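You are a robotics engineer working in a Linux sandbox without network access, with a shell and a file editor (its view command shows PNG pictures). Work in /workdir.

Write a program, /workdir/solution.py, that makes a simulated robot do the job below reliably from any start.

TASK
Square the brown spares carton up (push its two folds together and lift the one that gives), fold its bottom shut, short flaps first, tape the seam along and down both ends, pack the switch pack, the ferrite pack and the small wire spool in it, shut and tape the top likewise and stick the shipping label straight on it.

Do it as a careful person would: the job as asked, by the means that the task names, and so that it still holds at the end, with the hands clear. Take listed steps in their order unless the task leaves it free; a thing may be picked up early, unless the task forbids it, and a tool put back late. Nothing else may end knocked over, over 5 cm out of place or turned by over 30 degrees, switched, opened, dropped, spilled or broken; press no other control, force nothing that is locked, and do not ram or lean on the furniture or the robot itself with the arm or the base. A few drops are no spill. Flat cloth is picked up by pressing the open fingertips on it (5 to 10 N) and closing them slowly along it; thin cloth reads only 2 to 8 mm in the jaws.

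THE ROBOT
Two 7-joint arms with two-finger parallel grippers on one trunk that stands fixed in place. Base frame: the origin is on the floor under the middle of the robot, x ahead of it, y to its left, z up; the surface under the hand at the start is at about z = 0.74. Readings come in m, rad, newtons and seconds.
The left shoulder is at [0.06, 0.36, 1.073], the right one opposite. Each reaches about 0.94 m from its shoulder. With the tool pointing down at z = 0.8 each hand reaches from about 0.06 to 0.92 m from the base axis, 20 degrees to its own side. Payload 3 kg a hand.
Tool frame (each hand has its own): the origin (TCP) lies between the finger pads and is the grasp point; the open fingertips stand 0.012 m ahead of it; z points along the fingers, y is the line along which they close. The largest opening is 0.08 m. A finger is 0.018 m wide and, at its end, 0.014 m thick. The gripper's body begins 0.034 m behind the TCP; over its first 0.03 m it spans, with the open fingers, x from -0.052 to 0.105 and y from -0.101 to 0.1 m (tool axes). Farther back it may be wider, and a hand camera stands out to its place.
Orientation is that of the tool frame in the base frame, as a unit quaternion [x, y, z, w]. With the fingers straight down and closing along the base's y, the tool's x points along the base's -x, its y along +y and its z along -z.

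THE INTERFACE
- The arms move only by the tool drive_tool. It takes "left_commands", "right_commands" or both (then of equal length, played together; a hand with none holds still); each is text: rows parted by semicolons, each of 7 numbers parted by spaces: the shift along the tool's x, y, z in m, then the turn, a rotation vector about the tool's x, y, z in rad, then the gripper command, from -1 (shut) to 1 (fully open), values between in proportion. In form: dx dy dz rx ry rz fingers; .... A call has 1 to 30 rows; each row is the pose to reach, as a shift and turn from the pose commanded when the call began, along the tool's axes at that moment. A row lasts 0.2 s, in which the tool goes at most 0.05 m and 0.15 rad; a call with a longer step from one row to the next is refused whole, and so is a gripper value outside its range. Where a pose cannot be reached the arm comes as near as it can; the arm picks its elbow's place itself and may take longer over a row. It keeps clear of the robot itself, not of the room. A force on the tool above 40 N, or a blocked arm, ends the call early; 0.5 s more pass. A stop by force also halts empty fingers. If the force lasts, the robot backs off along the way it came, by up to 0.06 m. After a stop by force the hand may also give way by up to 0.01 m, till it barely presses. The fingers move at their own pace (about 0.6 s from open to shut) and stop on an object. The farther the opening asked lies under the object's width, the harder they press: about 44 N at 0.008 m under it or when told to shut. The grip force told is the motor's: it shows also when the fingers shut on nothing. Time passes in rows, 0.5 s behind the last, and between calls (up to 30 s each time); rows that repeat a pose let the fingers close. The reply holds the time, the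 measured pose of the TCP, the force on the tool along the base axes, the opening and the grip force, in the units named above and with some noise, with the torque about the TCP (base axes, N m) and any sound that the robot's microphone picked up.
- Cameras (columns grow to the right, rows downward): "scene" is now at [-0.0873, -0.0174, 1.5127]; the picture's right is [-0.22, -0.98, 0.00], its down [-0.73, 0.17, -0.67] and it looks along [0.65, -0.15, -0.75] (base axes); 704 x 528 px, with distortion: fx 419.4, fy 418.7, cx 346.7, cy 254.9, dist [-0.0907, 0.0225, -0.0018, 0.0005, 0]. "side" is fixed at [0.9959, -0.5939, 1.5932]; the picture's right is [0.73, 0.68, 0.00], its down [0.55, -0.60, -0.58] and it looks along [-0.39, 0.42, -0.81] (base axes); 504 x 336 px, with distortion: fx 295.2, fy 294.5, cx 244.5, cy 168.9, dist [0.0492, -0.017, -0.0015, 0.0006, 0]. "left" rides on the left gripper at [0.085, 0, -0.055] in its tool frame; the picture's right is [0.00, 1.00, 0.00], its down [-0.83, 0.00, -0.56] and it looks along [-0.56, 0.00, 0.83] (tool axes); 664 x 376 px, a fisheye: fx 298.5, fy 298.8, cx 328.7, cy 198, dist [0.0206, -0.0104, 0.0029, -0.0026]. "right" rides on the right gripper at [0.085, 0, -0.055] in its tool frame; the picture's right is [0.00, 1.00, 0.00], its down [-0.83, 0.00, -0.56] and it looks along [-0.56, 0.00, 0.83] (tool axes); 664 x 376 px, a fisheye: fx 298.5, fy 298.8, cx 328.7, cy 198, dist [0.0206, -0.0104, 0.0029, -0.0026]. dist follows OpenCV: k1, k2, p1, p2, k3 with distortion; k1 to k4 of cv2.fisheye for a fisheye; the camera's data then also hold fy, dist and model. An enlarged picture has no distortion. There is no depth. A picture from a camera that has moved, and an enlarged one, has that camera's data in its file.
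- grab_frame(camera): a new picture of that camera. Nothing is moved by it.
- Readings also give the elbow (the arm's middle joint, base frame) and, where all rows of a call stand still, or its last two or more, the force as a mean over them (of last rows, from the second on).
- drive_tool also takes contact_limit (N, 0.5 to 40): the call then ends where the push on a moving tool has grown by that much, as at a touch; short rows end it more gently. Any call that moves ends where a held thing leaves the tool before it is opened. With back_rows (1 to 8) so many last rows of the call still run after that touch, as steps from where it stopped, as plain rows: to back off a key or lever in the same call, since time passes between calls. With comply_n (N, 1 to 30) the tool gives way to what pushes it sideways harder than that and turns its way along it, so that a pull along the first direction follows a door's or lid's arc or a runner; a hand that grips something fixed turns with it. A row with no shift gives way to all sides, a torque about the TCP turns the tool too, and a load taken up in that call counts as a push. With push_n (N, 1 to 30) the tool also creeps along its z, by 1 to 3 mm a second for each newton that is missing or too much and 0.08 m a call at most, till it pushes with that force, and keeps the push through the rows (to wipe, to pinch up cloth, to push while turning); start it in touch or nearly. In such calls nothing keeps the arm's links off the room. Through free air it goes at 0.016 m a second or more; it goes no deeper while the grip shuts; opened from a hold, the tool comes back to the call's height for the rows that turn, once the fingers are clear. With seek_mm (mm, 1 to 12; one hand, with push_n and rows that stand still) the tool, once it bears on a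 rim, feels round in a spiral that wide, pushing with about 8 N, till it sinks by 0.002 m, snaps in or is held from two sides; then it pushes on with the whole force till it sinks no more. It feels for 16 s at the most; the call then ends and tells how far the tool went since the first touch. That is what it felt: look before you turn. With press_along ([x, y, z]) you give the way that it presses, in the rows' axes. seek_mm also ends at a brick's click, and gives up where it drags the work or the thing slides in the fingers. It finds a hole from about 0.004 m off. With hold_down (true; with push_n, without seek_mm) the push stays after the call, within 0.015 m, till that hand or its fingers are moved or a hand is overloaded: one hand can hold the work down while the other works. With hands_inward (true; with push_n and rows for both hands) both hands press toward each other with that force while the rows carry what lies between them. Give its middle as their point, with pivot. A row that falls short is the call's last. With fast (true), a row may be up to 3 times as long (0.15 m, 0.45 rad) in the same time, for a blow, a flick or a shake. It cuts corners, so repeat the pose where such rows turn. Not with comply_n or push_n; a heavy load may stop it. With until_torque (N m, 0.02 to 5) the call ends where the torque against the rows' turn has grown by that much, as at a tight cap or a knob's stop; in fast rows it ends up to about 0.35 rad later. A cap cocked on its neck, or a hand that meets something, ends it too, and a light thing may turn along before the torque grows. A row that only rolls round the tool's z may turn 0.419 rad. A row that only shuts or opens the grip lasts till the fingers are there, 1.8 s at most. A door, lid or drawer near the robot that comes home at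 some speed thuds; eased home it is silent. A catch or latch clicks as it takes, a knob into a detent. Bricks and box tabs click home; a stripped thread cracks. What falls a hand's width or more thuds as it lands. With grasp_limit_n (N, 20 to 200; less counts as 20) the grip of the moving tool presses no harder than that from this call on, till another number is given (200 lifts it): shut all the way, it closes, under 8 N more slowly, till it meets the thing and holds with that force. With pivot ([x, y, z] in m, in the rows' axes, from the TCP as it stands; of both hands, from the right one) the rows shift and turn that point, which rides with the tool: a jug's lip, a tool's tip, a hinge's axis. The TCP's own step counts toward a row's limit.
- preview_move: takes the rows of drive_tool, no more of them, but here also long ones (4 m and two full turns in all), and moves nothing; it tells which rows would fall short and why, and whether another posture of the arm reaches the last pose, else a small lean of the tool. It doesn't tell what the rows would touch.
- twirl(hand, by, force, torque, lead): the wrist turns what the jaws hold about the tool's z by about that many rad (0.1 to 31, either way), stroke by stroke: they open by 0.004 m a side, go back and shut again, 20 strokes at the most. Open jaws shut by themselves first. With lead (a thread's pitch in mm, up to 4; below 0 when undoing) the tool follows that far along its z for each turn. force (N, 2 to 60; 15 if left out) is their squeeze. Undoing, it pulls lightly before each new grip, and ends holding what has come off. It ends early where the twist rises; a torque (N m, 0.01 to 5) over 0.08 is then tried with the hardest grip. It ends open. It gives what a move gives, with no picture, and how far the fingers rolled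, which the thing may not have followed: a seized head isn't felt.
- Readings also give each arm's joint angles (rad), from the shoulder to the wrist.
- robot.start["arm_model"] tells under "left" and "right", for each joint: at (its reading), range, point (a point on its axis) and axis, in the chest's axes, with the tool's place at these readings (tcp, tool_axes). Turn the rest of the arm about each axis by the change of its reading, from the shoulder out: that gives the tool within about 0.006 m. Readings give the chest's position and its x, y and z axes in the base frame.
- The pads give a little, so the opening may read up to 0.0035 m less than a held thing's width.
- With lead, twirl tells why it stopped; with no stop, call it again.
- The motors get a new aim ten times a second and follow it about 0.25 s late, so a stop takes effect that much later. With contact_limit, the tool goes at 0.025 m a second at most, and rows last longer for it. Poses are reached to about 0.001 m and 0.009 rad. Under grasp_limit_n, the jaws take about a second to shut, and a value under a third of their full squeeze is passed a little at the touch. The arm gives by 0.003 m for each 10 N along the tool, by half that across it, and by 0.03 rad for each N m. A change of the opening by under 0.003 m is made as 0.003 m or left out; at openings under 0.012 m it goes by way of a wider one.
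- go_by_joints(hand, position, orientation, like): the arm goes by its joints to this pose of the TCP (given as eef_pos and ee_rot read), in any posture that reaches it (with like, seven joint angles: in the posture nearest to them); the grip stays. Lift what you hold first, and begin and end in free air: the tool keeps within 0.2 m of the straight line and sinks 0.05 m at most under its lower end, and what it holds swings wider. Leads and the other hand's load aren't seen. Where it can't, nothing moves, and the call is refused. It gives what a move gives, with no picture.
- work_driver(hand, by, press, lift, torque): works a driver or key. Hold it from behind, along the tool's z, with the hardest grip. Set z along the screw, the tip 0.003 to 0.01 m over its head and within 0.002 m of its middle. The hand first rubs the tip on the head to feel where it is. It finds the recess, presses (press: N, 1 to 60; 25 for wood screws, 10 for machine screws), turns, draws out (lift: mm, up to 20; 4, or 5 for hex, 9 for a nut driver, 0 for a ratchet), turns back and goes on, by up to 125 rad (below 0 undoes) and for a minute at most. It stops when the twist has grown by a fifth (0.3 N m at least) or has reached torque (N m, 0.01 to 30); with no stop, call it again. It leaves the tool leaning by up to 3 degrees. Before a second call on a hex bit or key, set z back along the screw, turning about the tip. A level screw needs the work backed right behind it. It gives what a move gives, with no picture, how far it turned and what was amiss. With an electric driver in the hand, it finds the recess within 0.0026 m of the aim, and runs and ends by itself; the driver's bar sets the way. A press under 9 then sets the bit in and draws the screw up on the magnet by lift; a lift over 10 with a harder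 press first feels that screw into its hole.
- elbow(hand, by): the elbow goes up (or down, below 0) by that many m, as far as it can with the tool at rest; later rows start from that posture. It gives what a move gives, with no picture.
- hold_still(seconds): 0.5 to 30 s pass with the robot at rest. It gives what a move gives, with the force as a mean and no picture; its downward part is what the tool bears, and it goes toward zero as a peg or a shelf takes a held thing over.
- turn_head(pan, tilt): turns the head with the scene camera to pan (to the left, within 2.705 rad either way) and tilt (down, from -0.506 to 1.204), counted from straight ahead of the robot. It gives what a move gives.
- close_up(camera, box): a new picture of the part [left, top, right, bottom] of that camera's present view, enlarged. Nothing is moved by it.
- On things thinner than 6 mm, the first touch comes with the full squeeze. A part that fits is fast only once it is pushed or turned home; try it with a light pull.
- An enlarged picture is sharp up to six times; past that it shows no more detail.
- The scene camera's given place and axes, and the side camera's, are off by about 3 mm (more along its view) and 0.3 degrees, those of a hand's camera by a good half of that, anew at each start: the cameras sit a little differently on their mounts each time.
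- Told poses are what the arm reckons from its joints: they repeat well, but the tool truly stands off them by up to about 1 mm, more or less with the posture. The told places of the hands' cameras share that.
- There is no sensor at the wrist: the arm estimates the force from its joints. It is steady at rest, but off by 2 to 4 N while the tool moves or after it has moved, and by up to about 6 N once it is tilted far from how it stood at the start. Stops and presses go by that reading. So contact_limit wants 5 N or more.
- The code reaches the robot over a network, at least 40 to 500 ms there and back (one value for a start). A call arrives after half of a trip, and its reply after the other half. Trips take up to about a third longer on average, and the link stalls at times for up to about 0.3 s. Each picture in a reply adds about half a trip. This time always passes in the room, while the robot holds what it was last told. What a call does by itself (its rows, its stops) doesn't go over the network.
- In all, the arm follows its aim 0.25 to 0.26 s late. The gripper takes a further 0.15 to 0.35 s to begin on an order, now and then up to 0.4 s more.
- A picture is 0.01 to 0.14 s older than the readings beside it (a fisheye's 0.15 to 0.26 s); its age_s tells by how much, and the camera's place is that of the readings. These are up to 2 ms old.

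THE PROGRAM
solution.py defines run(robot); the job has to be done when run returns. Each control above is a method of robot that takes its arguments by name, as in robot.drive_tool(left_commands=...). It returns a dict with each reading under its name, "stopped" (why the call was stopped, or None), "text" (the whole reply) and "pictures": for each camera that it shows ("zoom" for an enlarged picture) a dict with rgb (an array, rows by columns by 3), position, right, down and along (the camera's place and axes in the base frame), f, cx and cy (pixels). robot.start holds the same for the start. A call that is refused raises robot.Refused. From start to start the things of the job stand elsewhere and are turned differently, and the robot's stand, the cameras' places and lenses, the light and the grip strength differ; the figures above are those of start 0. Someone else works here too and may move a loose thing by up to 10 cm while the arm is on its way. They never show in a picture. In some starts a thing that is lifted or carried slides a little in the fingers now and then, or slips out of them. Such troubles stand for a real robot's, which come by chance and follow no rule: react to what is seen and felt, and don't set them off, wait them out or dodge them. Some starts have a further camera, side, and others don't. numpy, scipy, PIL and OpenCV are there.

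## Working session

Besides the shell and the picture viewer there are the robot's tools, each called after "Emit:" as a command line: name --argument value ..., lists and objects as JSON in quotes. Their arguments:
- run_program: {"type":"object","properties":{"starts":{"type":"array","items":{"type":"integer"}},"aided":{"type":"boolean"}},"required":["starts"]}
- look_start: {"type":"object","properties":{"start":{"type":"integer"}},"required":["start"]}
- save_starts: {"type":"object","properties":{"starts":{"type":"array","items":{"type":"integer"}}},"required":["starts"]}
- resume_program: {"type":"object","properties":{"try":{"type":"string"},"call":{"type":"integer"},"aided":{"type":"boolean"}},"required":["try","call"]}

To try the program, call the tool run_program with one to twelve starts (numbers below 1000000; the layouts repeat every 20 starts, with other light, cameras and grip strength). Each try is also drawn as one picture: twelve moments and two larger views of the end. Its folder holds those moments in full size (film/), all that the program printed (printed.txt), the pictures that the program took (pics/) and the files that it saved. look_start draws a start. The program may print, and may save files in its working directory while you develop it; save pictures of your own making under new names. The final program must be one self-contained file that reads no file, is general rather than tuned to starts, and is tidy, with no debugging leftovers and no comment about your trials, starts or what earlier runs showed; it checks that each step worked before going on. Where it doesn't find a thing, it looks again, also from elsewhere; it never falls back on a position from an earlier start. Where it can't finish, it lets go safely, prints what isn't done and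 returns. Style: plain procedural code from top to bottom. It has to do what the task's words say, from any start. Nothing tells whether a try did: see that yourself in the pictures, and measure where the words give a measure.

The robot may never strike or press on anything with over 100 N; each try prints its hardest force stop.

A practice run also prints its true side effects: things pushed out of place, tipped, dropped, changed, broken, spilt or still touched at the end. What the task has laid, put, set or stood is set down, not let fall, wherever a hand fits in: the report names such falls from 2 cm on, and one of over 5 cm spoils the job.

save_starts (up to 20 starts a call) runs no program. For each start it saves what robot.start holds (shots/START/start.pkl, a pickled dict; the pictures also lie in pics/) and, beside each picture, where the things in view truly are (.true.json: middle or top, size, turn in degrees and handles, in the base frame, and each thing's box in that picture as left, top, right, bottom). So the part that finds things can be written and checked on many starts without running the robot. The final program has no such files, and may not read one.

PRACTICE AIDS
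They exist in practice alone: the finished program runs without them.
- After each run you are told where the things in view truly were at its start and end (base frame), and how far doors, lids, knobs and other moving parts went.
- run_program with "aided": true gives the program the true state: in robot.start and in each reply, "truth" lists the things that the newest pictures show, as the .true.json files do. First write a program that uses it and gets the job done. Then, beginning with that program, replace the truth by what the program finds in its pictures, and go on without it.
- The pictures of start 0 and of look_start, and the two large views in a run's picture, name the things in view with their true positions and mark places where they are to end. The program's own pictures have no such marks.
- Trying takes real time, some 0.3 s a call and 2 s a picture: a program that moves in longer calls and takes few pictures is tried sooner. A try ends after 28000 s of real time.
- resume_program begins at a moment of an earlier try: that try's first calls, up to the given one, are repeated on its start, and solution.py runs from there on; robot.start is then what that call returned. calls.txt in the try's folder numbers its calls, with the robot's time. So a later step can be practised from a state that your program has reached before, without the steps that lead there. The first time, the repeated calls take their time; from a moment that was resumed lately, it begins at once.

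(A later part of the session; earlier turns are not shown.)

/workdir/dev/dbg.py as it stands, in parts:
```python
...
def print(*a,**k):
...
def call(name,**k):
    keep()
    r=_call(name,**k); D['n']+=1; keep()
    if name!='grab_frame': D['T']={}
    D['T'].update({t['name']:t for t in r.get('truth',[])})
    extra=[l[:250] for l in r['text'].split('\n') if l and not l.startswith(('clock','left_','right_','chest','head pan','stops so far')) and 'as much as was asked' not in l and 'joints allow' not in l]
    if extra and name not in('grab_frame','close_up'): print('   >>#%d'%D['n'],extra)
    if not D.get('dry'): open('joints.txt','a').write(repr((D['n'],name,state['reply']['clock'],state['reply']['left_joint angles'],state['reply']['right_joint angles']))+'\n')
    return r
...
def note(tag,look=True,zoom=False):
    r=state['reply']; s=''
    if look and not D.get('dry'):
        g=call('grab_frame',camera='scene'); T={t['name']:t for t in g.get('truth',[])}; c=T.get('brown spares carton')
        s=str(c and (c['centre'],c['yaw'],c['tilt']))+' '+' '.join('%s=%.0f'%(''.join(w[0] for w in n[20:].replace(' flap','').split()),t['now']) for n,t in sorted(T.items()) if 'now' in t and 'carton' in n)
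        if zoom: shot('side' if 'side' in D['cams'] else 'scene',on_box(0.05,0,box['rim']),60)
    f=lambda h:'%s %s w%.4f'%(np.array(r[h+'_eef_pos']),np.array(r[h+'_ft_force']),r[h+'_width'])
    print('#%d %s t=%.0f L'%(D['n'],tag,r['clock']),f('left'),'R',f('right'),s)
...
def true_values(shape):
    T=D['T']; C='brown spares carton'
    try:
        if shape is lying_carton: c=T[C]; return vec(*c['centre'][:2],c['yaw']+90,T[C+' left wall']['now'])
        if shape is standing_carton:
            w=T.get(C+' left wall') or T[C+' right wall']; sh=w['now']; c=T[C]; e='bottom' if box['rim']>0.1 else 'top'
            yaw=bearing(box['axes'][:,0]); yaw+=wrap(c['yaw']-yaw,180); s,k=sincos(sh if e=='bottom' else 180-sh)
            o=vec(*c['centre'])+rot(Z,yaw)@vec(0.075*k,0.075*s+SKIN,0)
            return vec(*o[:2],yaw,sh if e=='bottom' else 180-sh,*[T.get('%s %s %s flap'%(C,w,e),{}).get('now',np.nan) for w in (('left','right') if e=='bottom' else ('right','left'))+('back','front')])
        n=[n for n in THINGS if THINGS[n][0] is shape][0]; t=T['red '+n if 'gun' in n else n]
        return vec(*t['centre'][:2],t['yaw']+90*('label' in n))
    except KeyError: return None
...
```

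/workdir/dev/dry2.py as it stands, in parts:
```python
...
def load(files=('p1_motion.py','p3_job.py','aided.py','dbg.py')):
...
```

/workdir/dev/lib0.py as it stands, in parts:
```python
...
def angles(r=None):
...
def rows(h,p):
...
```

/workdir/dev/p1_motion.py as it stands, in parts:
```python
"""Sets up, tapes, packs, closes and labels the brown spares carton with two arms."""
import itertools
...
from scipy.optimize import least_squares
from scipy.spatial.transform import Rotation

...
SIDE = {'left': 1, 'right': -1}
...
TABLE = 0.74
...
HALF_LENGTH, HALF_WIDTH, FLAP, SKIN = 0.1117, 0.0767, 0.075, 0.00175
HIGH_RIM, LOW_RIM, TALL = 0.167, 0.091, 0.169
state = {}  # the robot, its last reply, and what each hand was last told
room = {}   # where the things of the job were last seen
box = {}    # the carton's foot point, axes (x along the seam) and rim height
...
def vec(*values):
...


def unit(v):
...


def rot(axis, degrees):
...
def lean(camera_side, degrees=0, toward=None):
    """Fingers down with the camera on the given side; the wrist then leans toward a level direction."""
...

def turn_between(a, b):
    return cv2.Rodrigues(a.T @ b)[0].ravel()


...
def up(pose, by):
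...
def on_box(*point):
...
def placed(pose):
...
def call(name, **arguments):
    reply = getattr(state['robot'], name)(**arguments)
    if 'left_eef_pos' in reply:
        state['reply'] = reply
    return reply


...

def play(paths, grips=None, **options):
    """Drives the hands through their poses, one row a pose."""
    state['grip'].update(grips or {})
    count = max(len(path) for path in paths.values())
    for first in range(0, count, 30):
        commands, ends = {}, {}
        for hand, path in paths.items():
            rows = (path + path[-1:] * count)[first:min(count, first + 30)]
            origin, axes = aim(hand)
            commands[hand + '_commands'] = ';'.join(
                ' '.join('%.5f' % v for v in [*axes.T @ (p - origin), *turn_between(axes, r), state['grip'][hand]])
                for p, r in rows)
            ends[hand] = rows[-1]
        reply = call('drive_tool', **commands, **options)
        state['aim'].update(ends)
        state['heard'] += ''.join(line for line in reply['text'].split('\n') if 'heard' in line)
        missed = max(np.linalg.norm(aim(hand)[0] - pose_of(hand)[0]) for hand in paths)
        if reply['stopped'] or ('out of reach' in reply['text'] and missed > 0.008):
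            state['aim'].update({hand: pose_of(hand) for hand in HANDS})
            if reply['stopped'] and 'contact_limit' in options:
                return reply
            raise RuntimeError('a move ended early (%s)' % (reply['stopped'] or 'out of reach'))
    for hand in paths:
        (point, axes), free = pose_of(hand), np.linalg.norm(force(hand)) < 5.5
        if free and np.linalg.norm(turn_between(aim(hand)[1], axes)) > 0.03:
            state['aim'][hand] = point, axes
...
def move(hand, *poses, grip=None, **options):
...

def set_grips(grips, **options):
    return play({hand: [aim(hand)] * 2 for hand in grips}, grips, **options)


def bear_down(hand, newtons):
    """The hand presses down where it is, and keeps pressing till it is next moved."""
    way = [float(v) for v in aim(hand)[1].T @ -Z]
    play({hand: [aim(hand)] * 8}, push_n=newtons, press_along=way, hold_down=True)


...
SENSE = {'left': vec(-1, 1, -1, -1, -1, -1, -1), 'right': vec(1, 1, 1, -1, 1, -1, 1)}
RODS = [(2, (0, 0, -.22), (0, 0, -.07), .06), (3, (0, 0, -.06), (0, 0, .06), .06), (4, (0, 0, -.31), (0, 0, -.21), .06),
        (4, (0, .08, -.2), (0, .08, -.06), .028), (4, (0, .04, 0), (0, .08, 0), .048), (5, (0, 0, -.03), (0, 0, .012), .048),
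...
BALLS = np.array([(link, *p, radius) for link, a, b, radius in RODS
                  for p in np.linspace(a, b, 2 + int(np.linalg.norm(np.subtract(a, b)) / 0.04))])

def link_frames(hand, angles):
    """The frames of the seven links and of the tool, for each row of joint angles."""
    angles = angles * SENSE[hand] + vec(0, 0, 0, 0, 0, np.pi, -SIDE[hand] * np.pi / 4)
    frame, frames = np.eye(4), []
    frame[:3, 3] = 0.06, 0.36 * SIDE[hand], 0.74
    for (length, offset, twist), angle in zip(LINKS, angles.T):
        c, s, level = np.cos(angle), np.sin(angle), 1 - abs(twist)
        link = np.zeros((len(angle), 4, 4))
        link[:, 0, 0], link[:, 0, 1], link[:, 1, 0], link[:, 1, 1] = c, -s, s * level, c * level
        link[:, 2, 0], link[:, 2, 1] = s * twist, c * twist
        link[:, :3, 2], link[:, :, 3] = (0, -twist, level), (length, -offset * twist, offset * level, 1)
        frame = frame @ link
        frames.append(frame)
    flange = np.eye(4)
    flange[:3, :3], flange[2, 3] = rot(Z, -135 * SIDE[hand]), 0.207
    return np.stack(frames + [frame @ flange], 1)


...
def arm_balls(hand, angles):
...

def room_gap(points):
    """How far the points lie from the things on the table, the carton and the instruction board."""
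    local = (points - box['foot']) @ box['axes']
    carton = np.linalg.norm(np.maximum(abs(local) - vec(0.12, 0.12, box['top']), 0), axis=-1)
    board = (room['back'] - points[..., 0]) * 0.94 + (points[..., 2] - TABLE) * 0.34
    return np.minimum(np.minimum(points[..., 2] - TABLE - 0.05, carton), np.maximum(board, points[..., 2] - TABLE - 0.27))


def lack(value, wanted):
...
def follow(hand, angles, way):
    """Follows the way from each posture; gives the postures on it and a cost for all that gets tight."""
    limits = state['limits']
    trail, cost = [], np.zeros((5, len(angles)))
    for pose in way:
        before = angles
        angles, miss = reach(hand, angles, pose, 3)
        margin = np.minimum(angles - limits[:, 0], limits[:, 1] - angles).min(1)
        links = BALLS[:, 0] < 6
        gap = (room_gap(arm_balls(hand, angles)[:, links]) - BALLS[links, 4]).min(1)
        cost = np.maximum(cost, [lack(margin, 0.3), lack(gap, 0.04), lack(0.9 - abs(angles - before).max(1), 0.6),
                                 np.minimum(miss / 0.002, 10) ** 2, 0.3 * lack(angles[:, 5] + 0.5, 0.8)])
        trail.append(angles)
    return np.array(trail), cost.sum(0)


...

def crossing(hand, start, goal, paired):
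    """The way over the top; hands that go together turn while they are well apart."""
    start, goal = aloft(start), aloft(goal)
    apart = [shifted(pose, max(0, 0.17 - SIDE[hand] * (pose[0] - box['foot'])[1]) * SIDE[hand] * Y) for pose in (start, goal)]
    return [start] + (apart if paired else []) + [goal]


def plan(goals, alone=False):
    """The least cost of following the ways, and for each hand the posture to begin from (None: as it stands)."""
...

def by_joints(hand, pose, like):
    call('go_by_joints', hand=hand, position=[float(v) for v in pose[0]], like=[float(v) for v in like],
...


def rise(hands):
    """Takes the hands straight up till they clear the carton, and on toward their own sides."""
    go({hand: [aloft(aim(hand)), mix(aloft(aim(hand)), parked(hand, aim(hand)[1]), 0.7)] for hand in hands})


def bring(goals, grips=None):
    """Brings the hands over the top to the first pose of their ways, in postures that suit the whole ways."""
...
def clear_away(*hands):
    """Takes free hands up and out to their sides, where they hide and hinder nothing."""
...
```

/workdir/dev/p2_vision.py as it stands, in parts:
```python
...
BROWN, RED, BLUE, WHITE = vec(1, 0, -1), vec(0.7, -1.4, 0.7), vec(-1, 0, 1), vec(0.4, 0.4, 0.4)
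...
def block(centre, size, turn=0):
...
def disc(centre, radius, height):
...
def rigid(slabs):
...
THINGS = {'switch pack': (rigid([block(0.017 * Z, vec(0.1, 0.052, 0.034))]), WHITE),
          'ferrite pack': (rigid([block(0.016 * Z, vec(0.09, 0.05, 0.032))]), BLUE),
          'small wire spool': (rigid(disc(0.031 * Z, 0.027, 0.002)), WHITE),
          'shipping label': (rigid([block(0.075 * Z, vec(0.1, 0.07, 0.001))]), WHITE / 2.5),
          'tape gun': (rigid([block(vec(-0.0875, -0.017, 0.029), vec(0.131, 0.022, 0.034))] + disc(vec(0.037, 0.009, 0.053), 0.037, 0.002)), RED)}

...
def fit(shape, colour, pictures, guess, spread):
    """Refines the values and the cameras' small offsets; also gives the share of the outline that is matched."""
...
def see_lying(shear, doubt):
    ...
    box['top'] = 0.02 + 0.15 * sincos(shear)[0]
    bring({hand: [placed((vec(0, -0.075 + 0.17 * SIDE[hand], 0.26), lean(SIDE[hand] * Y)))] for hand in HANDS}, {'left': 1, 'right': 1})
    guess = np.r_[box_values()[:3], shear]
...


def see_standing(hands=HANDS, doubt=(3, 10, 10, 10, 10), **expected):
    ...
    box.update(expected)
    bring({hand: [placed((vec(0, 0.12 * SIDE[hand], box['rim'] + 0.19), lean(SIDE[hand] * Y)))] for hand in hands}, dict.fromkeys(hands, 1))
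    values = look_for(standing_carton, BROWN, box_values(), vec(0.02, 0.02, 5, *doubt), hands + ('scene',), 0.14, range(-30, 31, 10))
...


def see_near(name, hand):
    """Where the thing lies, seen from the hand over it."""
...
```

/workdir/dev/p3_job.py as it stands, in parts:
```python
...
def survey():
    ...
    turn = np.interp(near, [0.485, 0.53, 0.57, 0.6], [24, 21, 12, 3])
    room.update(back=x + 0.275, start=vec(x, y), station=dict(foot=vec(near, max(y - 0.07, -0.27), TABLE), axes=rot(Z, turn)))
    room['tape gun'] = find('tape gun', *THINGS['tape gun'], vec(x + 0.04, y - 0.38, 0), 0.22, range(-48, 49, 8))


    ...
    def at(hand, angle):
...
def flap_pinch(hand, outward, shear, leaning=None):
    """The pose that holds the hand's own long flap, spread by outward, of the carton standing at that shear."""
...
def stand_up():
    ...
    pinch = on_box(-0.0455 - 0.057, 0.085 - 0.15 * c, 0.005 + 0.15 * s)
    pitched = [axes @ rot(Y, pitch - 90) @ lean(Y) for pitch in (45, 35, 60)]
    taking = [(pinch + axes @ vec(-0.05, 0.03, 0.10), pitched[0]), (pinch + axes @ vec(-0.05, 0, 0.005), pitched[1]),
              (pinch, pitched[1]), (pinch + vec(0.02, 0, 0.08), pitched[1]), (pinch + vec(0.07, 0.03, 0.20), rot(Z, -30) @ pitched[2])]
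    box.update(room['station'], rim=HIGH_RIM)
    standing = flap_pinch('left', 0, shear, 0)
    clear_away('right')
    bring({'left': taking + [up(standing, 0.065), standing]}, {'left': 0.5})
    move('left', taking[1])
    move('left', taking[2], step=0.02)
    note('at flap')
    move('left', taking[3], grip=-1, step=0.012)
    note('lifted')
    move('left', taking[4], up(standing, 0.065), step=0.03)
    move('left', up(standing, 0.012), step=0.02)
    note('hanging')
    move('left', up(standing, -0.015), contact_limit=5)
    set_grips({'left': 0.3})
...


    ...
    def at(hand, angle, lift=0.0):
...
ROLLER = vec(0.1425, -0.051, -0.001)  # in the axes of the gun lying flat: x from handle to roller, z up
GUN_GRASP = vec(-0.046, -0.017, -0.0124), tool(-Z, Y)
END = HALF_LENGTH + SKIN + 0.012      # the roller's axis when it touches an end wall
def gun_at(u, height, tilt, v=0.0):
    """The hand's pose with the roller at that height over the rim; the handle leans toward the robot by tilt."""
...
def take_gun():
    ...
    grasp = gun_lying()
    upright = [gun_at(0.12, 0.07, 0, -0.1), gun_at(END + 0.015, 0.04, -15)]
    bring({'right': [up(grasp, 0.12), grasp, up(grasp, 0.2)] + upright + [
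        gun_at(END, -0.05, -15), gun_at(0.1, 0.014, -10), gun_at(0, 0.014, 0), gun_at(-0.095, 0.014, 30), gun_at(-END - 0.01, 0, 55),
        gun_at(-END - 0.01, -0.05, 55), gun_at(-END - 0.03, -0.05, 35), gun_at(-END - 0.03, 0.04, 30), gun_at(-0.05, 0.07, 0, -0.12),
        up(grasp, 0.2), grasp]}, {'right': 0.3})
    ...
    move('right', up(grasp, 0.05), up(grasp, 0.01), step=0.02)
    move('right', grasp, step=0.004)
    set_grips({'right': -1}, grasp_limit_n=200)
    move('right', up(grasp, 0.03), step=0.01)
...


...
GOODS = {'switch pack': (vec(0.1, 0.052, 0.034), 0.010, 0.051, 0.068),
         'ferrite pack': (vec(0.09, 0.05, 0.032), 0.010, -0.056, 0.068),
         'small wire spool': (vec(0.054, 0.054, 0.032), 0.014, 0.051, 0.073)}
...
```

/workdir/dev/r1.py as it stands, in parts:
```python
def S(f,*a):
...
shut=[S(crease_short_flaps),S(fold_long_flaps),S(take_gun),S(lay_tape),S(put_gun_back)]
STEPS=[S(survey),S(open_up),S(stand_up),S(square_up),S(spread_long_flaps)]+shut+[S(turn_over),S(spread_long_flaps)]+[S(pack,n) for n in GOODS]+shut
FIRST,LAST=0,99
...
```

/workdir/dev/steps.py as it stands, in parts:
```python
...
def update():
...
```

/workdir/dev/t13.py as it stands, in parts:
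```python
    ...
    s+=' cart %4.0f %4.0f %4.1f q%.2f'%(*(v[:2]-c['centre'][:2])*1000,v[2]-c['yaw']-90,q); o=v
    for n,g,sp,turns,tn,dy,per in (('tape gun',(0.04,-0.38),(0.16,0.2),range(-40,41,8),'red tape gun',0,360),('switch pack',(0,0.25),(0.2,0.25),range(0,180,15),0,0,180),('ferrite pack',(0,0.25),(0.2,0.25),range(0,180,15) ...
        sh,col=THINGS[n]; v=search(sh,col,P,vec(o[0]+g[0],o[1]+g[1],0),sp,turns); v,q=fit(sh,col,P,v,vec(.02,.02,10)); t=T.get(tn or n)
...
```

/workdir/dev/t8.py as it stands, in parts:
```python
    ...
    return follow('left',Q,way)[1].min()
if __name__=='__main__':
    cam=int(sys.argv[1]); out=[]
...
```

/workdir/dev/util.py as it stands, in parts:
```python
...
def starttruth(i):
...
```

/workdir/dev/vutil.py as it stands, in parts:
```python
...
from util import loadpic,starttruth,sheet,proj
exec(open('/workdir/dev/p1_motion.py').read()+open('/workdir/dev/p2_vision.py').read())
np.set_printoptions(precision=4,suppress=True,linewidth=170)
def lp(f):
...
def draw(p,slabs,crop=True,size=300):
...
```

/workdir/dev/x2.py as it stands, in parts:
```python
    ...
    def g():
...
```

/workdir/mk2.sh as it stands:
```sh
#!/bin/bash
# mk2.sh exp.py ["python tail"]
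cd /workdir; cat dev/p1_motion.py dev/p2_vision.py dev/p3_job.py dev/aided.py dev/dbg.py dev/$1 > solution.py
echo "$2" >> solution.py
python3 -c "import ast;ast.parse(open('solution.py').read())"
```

View /workdir/runs/061_start36/film.png

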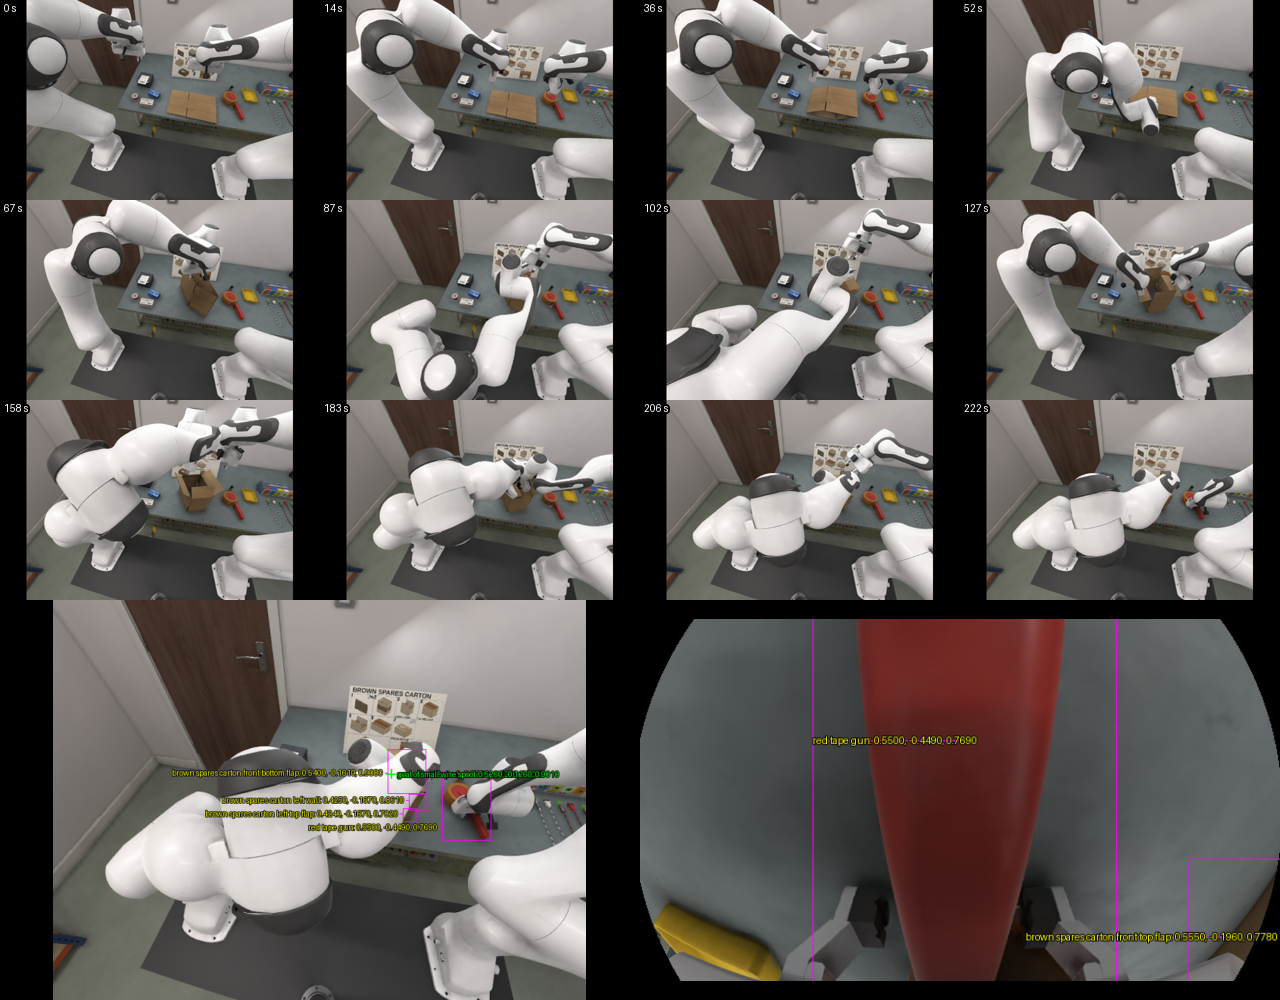

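```bash
cd /workdir && python3 - <<'E'
p='dev/p1_motion.py'; s=open(p).read()
s=s.replace("RODS = [(2, (0, 0, -.22)","RODS = [(0, (0, 0, -.2), (0, 0, -.05), .06), (1, (0, 0, -.06), (0, 0, .06), .06),\n        (2, (0, 0, -.22)")
s=s.replace("links = BALLS[:, 0] < 6\n","links = abs(BALLS[:, 0] - 3.5) < 2\n")
s=s.replace("0.3 * lack(angles[:, 5] + 0.5, 0.8)])","0.3 * lack(angles[:, 5] + 0.5, 0.8) + lack(angles[:, 3] - 0.47, 0.5)])")
open(p,'w').write(s)
E
cd dev && cat > t15.py <<'E'
from vutil import *
L=np.array([0.887, 0.501, 0.374, 1.868, -1.26, 0.906, 0.456])[None]; R=np.array([-0.565, -0.452, -0.044, 2.327, -0.017, 1.264, -0.6])[None]
a,b=arm_balls('left',L)[0],arm_balls('right',R)[0]; g=np.linalg.norm(a[:,None]-b,axis=-1)-BALLS[:,4]-BALLS[:,4,None]; i,j=np.unravel_index(g.argmin(),g.shape); print(g.min(),BALLS[i],BALLS[j],a[i],b[j])
# gun looks
for run in ('061_start32','061_start36','059_start32'):
    for l in pickle.load(open(f'/workdir/runs/{run}/looks.pkl','rb')):
        if l['name']=='tape gun' and l['cams']==['right']:
            f=[f for f in glob.glob(f'/workdir/runs/{run}/pics/*right.json') if np.allclose(json.load(open(f))['position'],l['pos'][0],atol=2e-4)][0]; P=[lp(f[:-4]+'png')]; s=''
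            for hz,hr,hl in ((0.053,0.037,0.131),(0.055,0.037,0.131),(0.057,0.037,0.131),(0.055,0.038,0.131),(0.053,0.039,0.131)):
                sh=rigid([block(vec(-0.0875, -0.017, 0.029), vec(hl, 0.022, 0.034))] + disc(vec(0.037, 0.009, hz), hr, 0.002)); v,q=fit(sh,RED,P,l['guess'],vec(.02,.02,10)); e=v-l['truth']; s+=' | %4.1f %4.1f %4.1f q%.2f'%(e[0]*1e3,e[1]*1e3,e[2],q)
            print(run,f[-14:],s)
            cv2.imwrite('/workdir/pics/g%d.png'%(l['pos'][0][2]<0.9),draw(P[0],THINGS['tape gun'][0](l['truth']),size=560)[:,:,::-1])
a=[cv2.imread('/workdir/pics/g%d.png'%k) for k in (0,1)]; h=max(i.shape[0] for i in a); cv2.imwrite('/workdir/pics/a.png',np.hstack([np.pad(i,((0,h-i.shape[0]),(0,0),(0,0))) for i in a]))
E
OMP_NUM_THREADS=1 python3 t15.py
```

```text
0.03198770999838206 [ 6.     0.     0.    -0.04   0.044] [1.   0.   0.   0.06 0.06] [ 0.1958 -0.2301  1.1113] [ 0.0921 -0.3093  1.073 ]
061_start32 119_right.json  |  1.0 -0.2 -0.1 q0.89 | -1.2 -0.7 -0.1 q0.98 | -2.0 -1.1 -0.2 q0.98 |  0.1 -0.4 -0.1 q0.94 |  3.5  0.7 -0.1 q0.78
061_start32 121_right.json  |  2.7  0.3  0.0 q0.78 | -1.4 -0.8 -0.0 q0.89 | -2.2 -1.5 -0.2 q0.93 | -1.4 -0.2  0.4 q0.87 |  5.6  1.5  0.2 q0.79
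061_start36 129_right.json  |  1.9 -0.2  0.9 q0.96 |  0.6 -0.6  0.8 q0.96 | -0.5 -1.1  0.7 q0.96 |  1.9 -0.2  0.9 q0.96 |  5.0  0.8  1.2 q0.74
061_start36 131_right.json  |  3.5  0.7  1.1 q0.83 | -0.1 -0.1  1.1 q0.89 | -1.5 -0.6  1.1 q0.87 | -0.3  0.5  1.6 q0.87 |  4.1  2.1  1.9 q0.72
059_start32 116_right.json  |  0.6 -0.2 -0.1 q0.93 | -1.5 -0.8 -0.2 q0.98 | -2.3 -1.2 -0.2 q0.98 | -0.3 -0.4 -0.1 q0.96 |  3.1  0.7 -0.0 q0.80
059_start32 119_right.json  |  3.0  0.4 -0.1 q0.80 | -1.2 -0.7 -0.0 q0.89 | -1.9 -1.5 -0.4 q0.93 |  0.6  0.0  0.1 q0.89 |  7.4  0.6 -0.7 q0.74
```

View /workdir/pics/a.png

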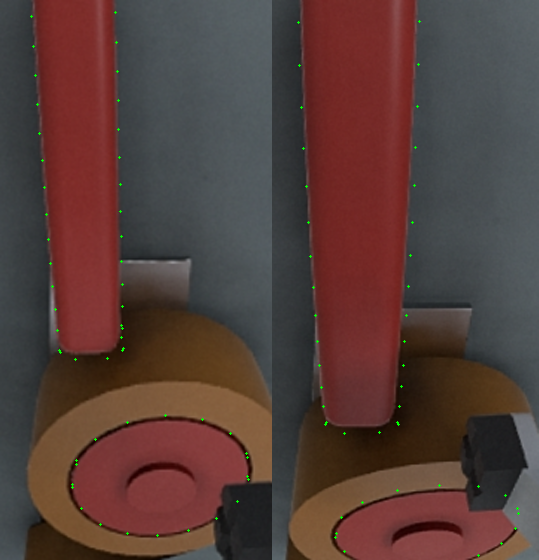

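```bash
cd /workdir && python3 - <<'E'
p='dev/p1_motion.py'; s=open(p).read()
s=s.replace("(0, (0, 0, -.2), (0, 0, -.05), .06), (1, (0, 0, -.06), (0, 0, .06), .06)","(0, (0, 0, -.2), (0, 0, -.05), .075), (1, (0, 0, -.06), (0, 0, .06), .075)")
s=s.replace('''def by_joints(''','''def easiest(hand, way_for, choices):
    """The first choice whose way the arm follows with ease, or else the best of them."""
    costs = {}
    for choice in choices:
        costs[choice] = plan({hand: way_for(*choice)})[0]
        if costs[choice] < 0.3:
            break
    return min(costs, key=costs.get)


def by_joints(''')
open(p,'w').write(s)
p='dev/p2_vision.py'; s=open(p).read()
s=s.replace("disc(vec(0.037, 0.009, 0.053), 0.037, 0.002)","disc(vec(0.037, 0.009, 0.0545), 0.037, 0.002)")
open(p,'w').write(s)
p='dev/p3_job.py'; s=open(p).read()
old=s[s.index("    pitched = [axes @"):s.index("    move('left', taking[1])")]
new='''    box.update(room['station'], rim=HIGH_RIM)

    def way(leaning):
        pitched = [axes @ rot(Y, pitch - 90) @ lean(Y, leaning) for pitch in (45, 35, 60)]
        standing = flap_pinch('left', 0, shear, leaning)
        return [(pinch + axes @ vec(-0.05, 0.03, 0.10), pitched[0]), (pinch + axes @ vec(-0.05, 0, 0.005), pitched[1]),
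                (pinch, pitched[1]), (pinch + vec(0.02, 0, 0.08), pitched[1]),
                (pinch + vec(0.07, 0.03, 0.20), rot(Z, -30) @ pitched[2]), up(standing, 0.065), standing]

    clear_away('right')
    *taking, standing = way(*easiest('left', way, [(0,), (15,), (30,)]))
    bring({'left': taking + [standing]}, {'left': 0.5})
'''
s=s.replace(old,new).replace("move('left', taking[4], up(standing, 0.065), step=0.03)","move('left', *taking[4:], step=0.03)")
s=s.replace("foot=vec(near, max(y - 0.07, -0.27), TABLE)","foot=vec(near - 0.012, max(y - 0.07, -0.27), TABLE)")
s=s.replace("upright = [gun_at(0.12, 0.07, 0, -0.1), gun_at(END + 0.015, 0.04, -15)]","upright = [gun_at(0.6 - box['foot'][0], 0.07, 0, -0.12), gun_at(END + 0.015, 0.04, -15)]")
s=s.replace("gun_at(-0.05, 0.07, 0, -0.12)","gun_at(0.55 - box['foot'][0], 0.07, 0, -0.12)")
s=s.replace("GUN_GRASP = vec(-0.046,","GUN_GRASP = vec(-0.048,")
open(p,'w').write(s)
E
cat > dev/dry2.py <<'E'
# kinematic dry run of the whole job over the saved layouts
import sys,pickle,numpy as np,json,glob,time,inspect
from util import starttruth
def load(files=('p1_motion.py','p2_vision.py','p3_job.py','aided.py','dbg.py','r1.py')):
    ns={}; exec('\n'.join(open('/workdir/dev/'+f).read() for f in files),ns); ns['D']['dry']=1; return ns
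SKIP=('drive_tool','call','play','go','move','<lambda>','set_grips','bear_down','rise','bring','easiest')
def caller():
    f=sys._getframe(2); n=[]
    while f: n.append(f.f_code.co_name); f=f.f_back
    return [x for x in n if x not in SKIP][0][:9]+('/b' if 'bring' in n else '')
class Fake:
    def __init__(s,ns,i):
        s.ns=ns; s.start=pickle.load(open(f'/workdir/shots/{i}/start.pkl','rb')); s.t=0; s.log=[]; s.jumps=0
        s.q={h:np.array(s.start[h+'_joint angles'])[None] for h in ns['HANDS']}; s.cmd={h:s.pose(h) for h in s.q}
    def pose(s,h): T=s.ns['link_frames'](h,s.q[h])[0,7]; return T[:3,3],T[:3,:3]
    def reply(s):
        r={'text':'','stopped':None,'clock':s.t}
        for h in s.q:
            p,R=s.cmd[h]; r.update({h+'_eef_pos':list(p),h+'_ee_rot':list(s.ns['Rotation'].from_matrix(R).as_quat()),h+'_ft_force':[0,0,0],h+'_width':0.003,h+'_joint angles':list(s.q[h][0])})
        return r
    def drive_tool(s,**k):
        ns=s.ns; rows={h:np.array([[float(v) for v in r.split()] for r in k[h+'_commands'].split(';')]) for h in s.q if h+'_commands' in k}; c0=dict(s.cmd); lim=ns['state']['limits']; who=caller()
        for r in rows.values():
            d=np.diff(np.r_[np.zeros((1,7)),r],axis=0); assert np.linalg.norm(d[:,:3],axis=1).max()<0.05,who
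        for i in range(len(r)):
            for h,r in rows.items():
                p,R=c0[h]; prev=s.cmd[h][1]; s.cmd[h]=(p+R@r[i,:3],R@ns['Rotation'].from_rotvec(r[i,3:6]).as_matrix())
                assert np.linalg.norm(ns['turn_between'](prev,s.cmd[h][1]))<0.15,who
                q0=s.q[h]; s.q[h],e=ns['reach'](h,s.q[h],s.cmd[h],4); m=np.minimum(s.q[h]-lim[:,0],lim[:,1]-s.q[h])[0]; m[3]=min(m[3],s.q[h][0,3]-0.6)
                a,b=[ns['arm_balls'](x,s.q[x])[0] for x in s.q]; B=ns['BALLS'][:,4]; gap=(np.linalg.norm(a[:,None]-b,axis=-1)-B-B[:,None]).min()
                L=abs(ns['BALLS'][:,0]-3.5)<2; rg=(ns['room_gap']((a if h=='left' else b)[L])-B[L]).min()
                s.log.append((who,h,m.min(),m.argmin()+1,e[0],gap,rg,abs(s.q[h]-q0).max()))
        s.t+=0.2*len(r)+0.9; return s.reply()
    def go_by_joints(s,hand,position,orientation,like):
        s.cmd[hand]=(np.array(position),s.ns['Rotation'].from_quat(orientation).as_matrix()); s.q[hand]=s.ns['reach'](hand,np.array(like)[None],s.cmd[hand],8)[0]; s.t+=4; s.jumps+=1; return s.reply()
    def hold_still(s,**k): return s.reply()
    turn_head=hold_still
def one(i,verbose=False,last=99):
    ns=load(); f=Fake(ns,i); T=starttruth(i); vec=ns['vec']; box,room=ns['box'],ns['room']
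    if not verbose: ns['print']=lambda *a:0
    ns['note']=lambda *a,**k:0; ns['begin'](f); c=T['brown spares carton']
    T.setdefault('red tape gun',{'centre':[c['centre'][0]+0.03,c['centre'][1]-0.39,0.769],'yaw':0})
    def find(name,*a):
        if name=='carton': return vec(*c['centre'][:2],c['yaw']+90,2)
        t=T.get(name) or T['red '+name]; return vec(*t['centre'][:2],t['yaw']+90*('label' in name))
    def look_for(shape,colour,guess,*a,**k):
        g=np.array(guess,float)
        if shape is ns['standing_carton'] and g[3]<60: g[3]=42; g[0]+=0.012
        return g
    def feel(at,n,F): ns['move']('right',at(-0.003),step=0.005); f.t+=5; return -0.003
    sl=ns['slide']
    def slide(hand,top,axes,opening,by):
        sl(hand,top,axes,opening,by)
        if top[2]<0.76: box['foot']=box['foot']+by
    ns.update(find=find,look_for=look_for,see_gun_in_hand=lambda:0,feel_in=feel,slide=slide)
    for step in ns['STEPS'][:last]: step()
    bad={}
    for who,h,m,j,e,gap,rg,dq in f.log:
        for on,key,v,fn in ((m<0.1,h[0]+str(j),m,min),(e>0.002,'miss'+h[0],e,max),(gap<0.025,'gap',gap,min),(rg<0.005,'room'+h[0],rg,min),(dq>0.55,'dq'+h[0],dq,max)):
            if on: k=who+':'+key; bad[k]=fn(bad.get(k,v),v)
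    print(i,c['centre'][:2],'t=%.0f'%f.t,' '.join('%s=%.1f%s'%(w[:9],c,'*'*n) for w,c,n in ns['D']['costs'] if c>0.7 and w!='g'),'jumps',f.jumps,'\n    ',' '.join('%s=%.3f'%kv for kv in bad.items()),flush=True)
if __name__=='__main__':
    for i in sys.argv[1:]: one(int(i),len(sys.argv)==2)
E
cd dev; export OMP_NUM_THREADS=1; time (python3 dry2.py 0 1 2 3 4 5 6 7 8 9 > /tmp/a.txt 2>&1 & python3 dry2.py 10 11 12 13 14 15 16 17 18 19 > /tmp/b.txt 2>&1; wait); cat /tmp/a.txt /tmp/b.txt
```

```text
0 [0.625, -0.314] t=718 see_lying=41.9* jumps 21 
     see_lying/b:l4=-0.091 see_lying/b:missl=0.012 crease_sh/b:gap=0.021 see_stand/b:missl=0.003
1 [0.511, -0.291] t=734 stand_up=1.8 stand_up=1.2* jumps 20 
     see_stand/b:l6=-0.018
2 [0.657, -0.102] t=664  jumps 15 
     lay_tape:r4=0.096
3 [0.474, -0.203] t=697 stand_up=3.3 stand_up=0.8* stand_up=1.4* stand_up=0.8* turn_over=0.7* jumps 20 
     stand_up:gap=0.022 turn_over:l5=0.070 see_stand/b:l5=0.100
4 [0.624, -0.135] t=679  jumps 19 
     
5 [0.666, -0.215] t=666  jumps 15 
     
6 [0.616, -0.208] t=701  jumps 19 
     crease_sh/b:gap=0.016
7 [0.522, -0.044] t=723 stand_up=1.3* jumps 22 
     
8 [0.452, -0.062] t=688 stand_up=0.9* stand_up=1.0* jumps 21 
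     lay_tape:r4=0.091
9 [0.581, -0.181] t=705  jumps 20 
     
10 [0.666, -0.152] t=678  jumps 17 
     
11 [0.528, -0.166] t=705  jumps 23 
     
12 [0.669, -0.155] t=668  jumps 15 
     
13 [0.628, -0.036] t=656  jumps 15 
     
14 [0.608, -0.108] t=694  jumps 22 
     
15 [0.619, -0.082] t=678  jumps 19 
     
16 [0.479, -0.062] t=679 stand_up=0.8* stand_up=1.4* jumps 19 
     
17 [0.622, -0.168] t=704 stand_up=0.8* jumps 22 
     
18 [0.586, -0.245] t=701  jumps 18 
     see_stand/b:l6=-0.018 see_stand/b:dql=0.551
19 [0.476, -0.219] t=688 stand_up=1.7 stand_up=1.1* jumps 18 
     square_up/b:gap=0.018 turn_over:l5=0.079
real	1m19.235s
user	2m35.155s
sys	0m0.293s
```

```bash
cd /workdir && python3 - <<'E'
p='dev/p1_motion.py'; s=open(p).read()
s=s.replace("def play(paths, grips=None, **options):","def play(paths, grips=None, slack=0.008, **options):").replace("missed > 0.008","missed > slack")
s=s.replace("0.7)] for hand in hands})","0.7)] for hand in hands}, slack=0.1)")
s=s.replace('''def crossing(''','''def lookout(hand, *point):
    """A pose from which the hand's camera looks in on the carton, drawn toward the shoulder where that is far."""
    point, axes = placed((vec(*point), lean(SIDE[hand] * Y)))
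    away = point - vec(0.06, 0.36 * SIDE[hand], point[2])
    return point - unit(away) * max(0, np.linalg.norm(away) - 0.68), axes


def crossing(''')
open(p,'w').write(s)
p='dev/p2_vision.py'; s=open(p).read()
s=s.replace("[placed((vec(0, -0.075 + 0.17 * SIDE[hand], 0.26), lean(SIDE[hand] * Y)))]","[lookout(hand, 0, -0.075 + 0.17 * SIDE[hand], 0.26)]")
s=s.replace("[placed((vec(0, 0.12 * SIDE[hand], box['rim'] + 0.19), lean(SIDE[hand] * Y)))]","[lookout(hand, 0, 0.12 * SIDE[hand], box['rim'] + 0.19)]")
open(p,'w').write(s)
p='dev/p3_job.py'; s=open(p).read()
s=s.replace("    move('right', grasp, step=0.004)\n","    move('right', grasp, contact_limit=12)\n")
s+='''

# ---------------------------------------------------------------- labelling

def label_pinch(origin, axes, along, height, pitch, side):
    """The pose with the fingertips at that place of a label's own axes, pointing along it and down by pitch."""
    hand_axes = axes @ rot(Y, pitch - 90) @ lean(side * Y)
    return origin + axes @ vec(along, 0, height) - 0.012 * hand_axes[:, 2], hand_axes


def on_feeder(*values):
    x, y, turn = room['shipping label']
    return label_pinch(vec(x, y, TABLE + 0.075), rot(Z, turn), *values)


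def on_carton(*values):
    return label_pinch(on_box(0, 0.037, LOW_RIM + SKIN), box['axes'], *values)


def take_label():
    def way(side):
        return [on_feeder(-0.06, 0.12, 80, side), on_feeder(-0.07, 0.04, 35, side), on_feeder(-0.033, 0.009, 35, side),
                on_feeder(-0.024, 0.04, 45, side), on_feeder(-0.024, 0.14, 50, side), on_carton(-0.01, 0.12, 50, side),
                on_carton(-0.02, 0.02, 60, side), on_carton(-0.07, 0.07, 60, side)]

    clear_away('right')
    x, y = room['start']
    room['shipping label'] = find('shipping label', *THINGS['shipping label'], vec(x + 0.1, y + 0.33, 0), 0.2, range(-45, 46, 15))
    side, = easiest('left', way, [(1,), (-1,)])
    state['label side'] = side
    bring({'left': way(side)}, {'left': 0})
    see_near('shipping label', 'left')
    poses = way(side)
    move('left', poses[1], on_feeder(-0.06, 0.009, 35, side), step=0.03)
    move('left', poses[2], step=0.01)
    set_grips({'left': -1}, grasp_limit_n=20)
    note('label pinched')
    move('left', poses[3], up(poses[3], 0.03), step=0.008)
    move('left', *poses[4:6], step=0.03)
    note('label over carton')
'''
open(p,'w').write(s)
p='dev/r1.py'; s=open(p).read()
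s=s.replace("for n in GOODS]+shut","for n in GOODS]+shut+[S(take_label)]"); open(p,'w').write(s)
E
cd dev; export OMP_NUM_THREADS=1; (python3 dry2.py 0 1 8 > /tmp/a.txt 2>&1 & python3 dry2.py 12 18 19 > /tmp/b.txt 2>&1; wait); cat /tmp/a.txt /tmp/b.txt; cd ..; ./mk2.sh r1.py
```

```text
0 [0.625, -0.314] t=730  jumps 21 
     see_stand/b:missl=0.003
1 [0.511, -0.291] t=762 stand_up=1.8 stand_up=1.2* take_labe=6.1* jumps 22 
     see_stand/b:l6=-0.018
8 [0.452, -0.062] t=716 stand_up=0.9* stand_up=1.0* take_labe=1.2* take_labe=5.3* take_labe=1.2* jumps 23 
     lay_tape:r4=0.091 take_labe:l5=-0.035
12 [0.669, -0.155] t=696 take_labe=1.2 jumps 17 
     
18 [0.586, -0.245] t=740 take_labe=6.9* jumps 22 
     see_stand/b:l6=-0.018 see_stand/b:dql=0.551
19 [0.476, -0.219] t=710 stand_up=1.7 stand_up=1.1* take_labe=7.9 jumps 19 
     square_up/b:gap=0.018 turn_over:l5=0.079
```

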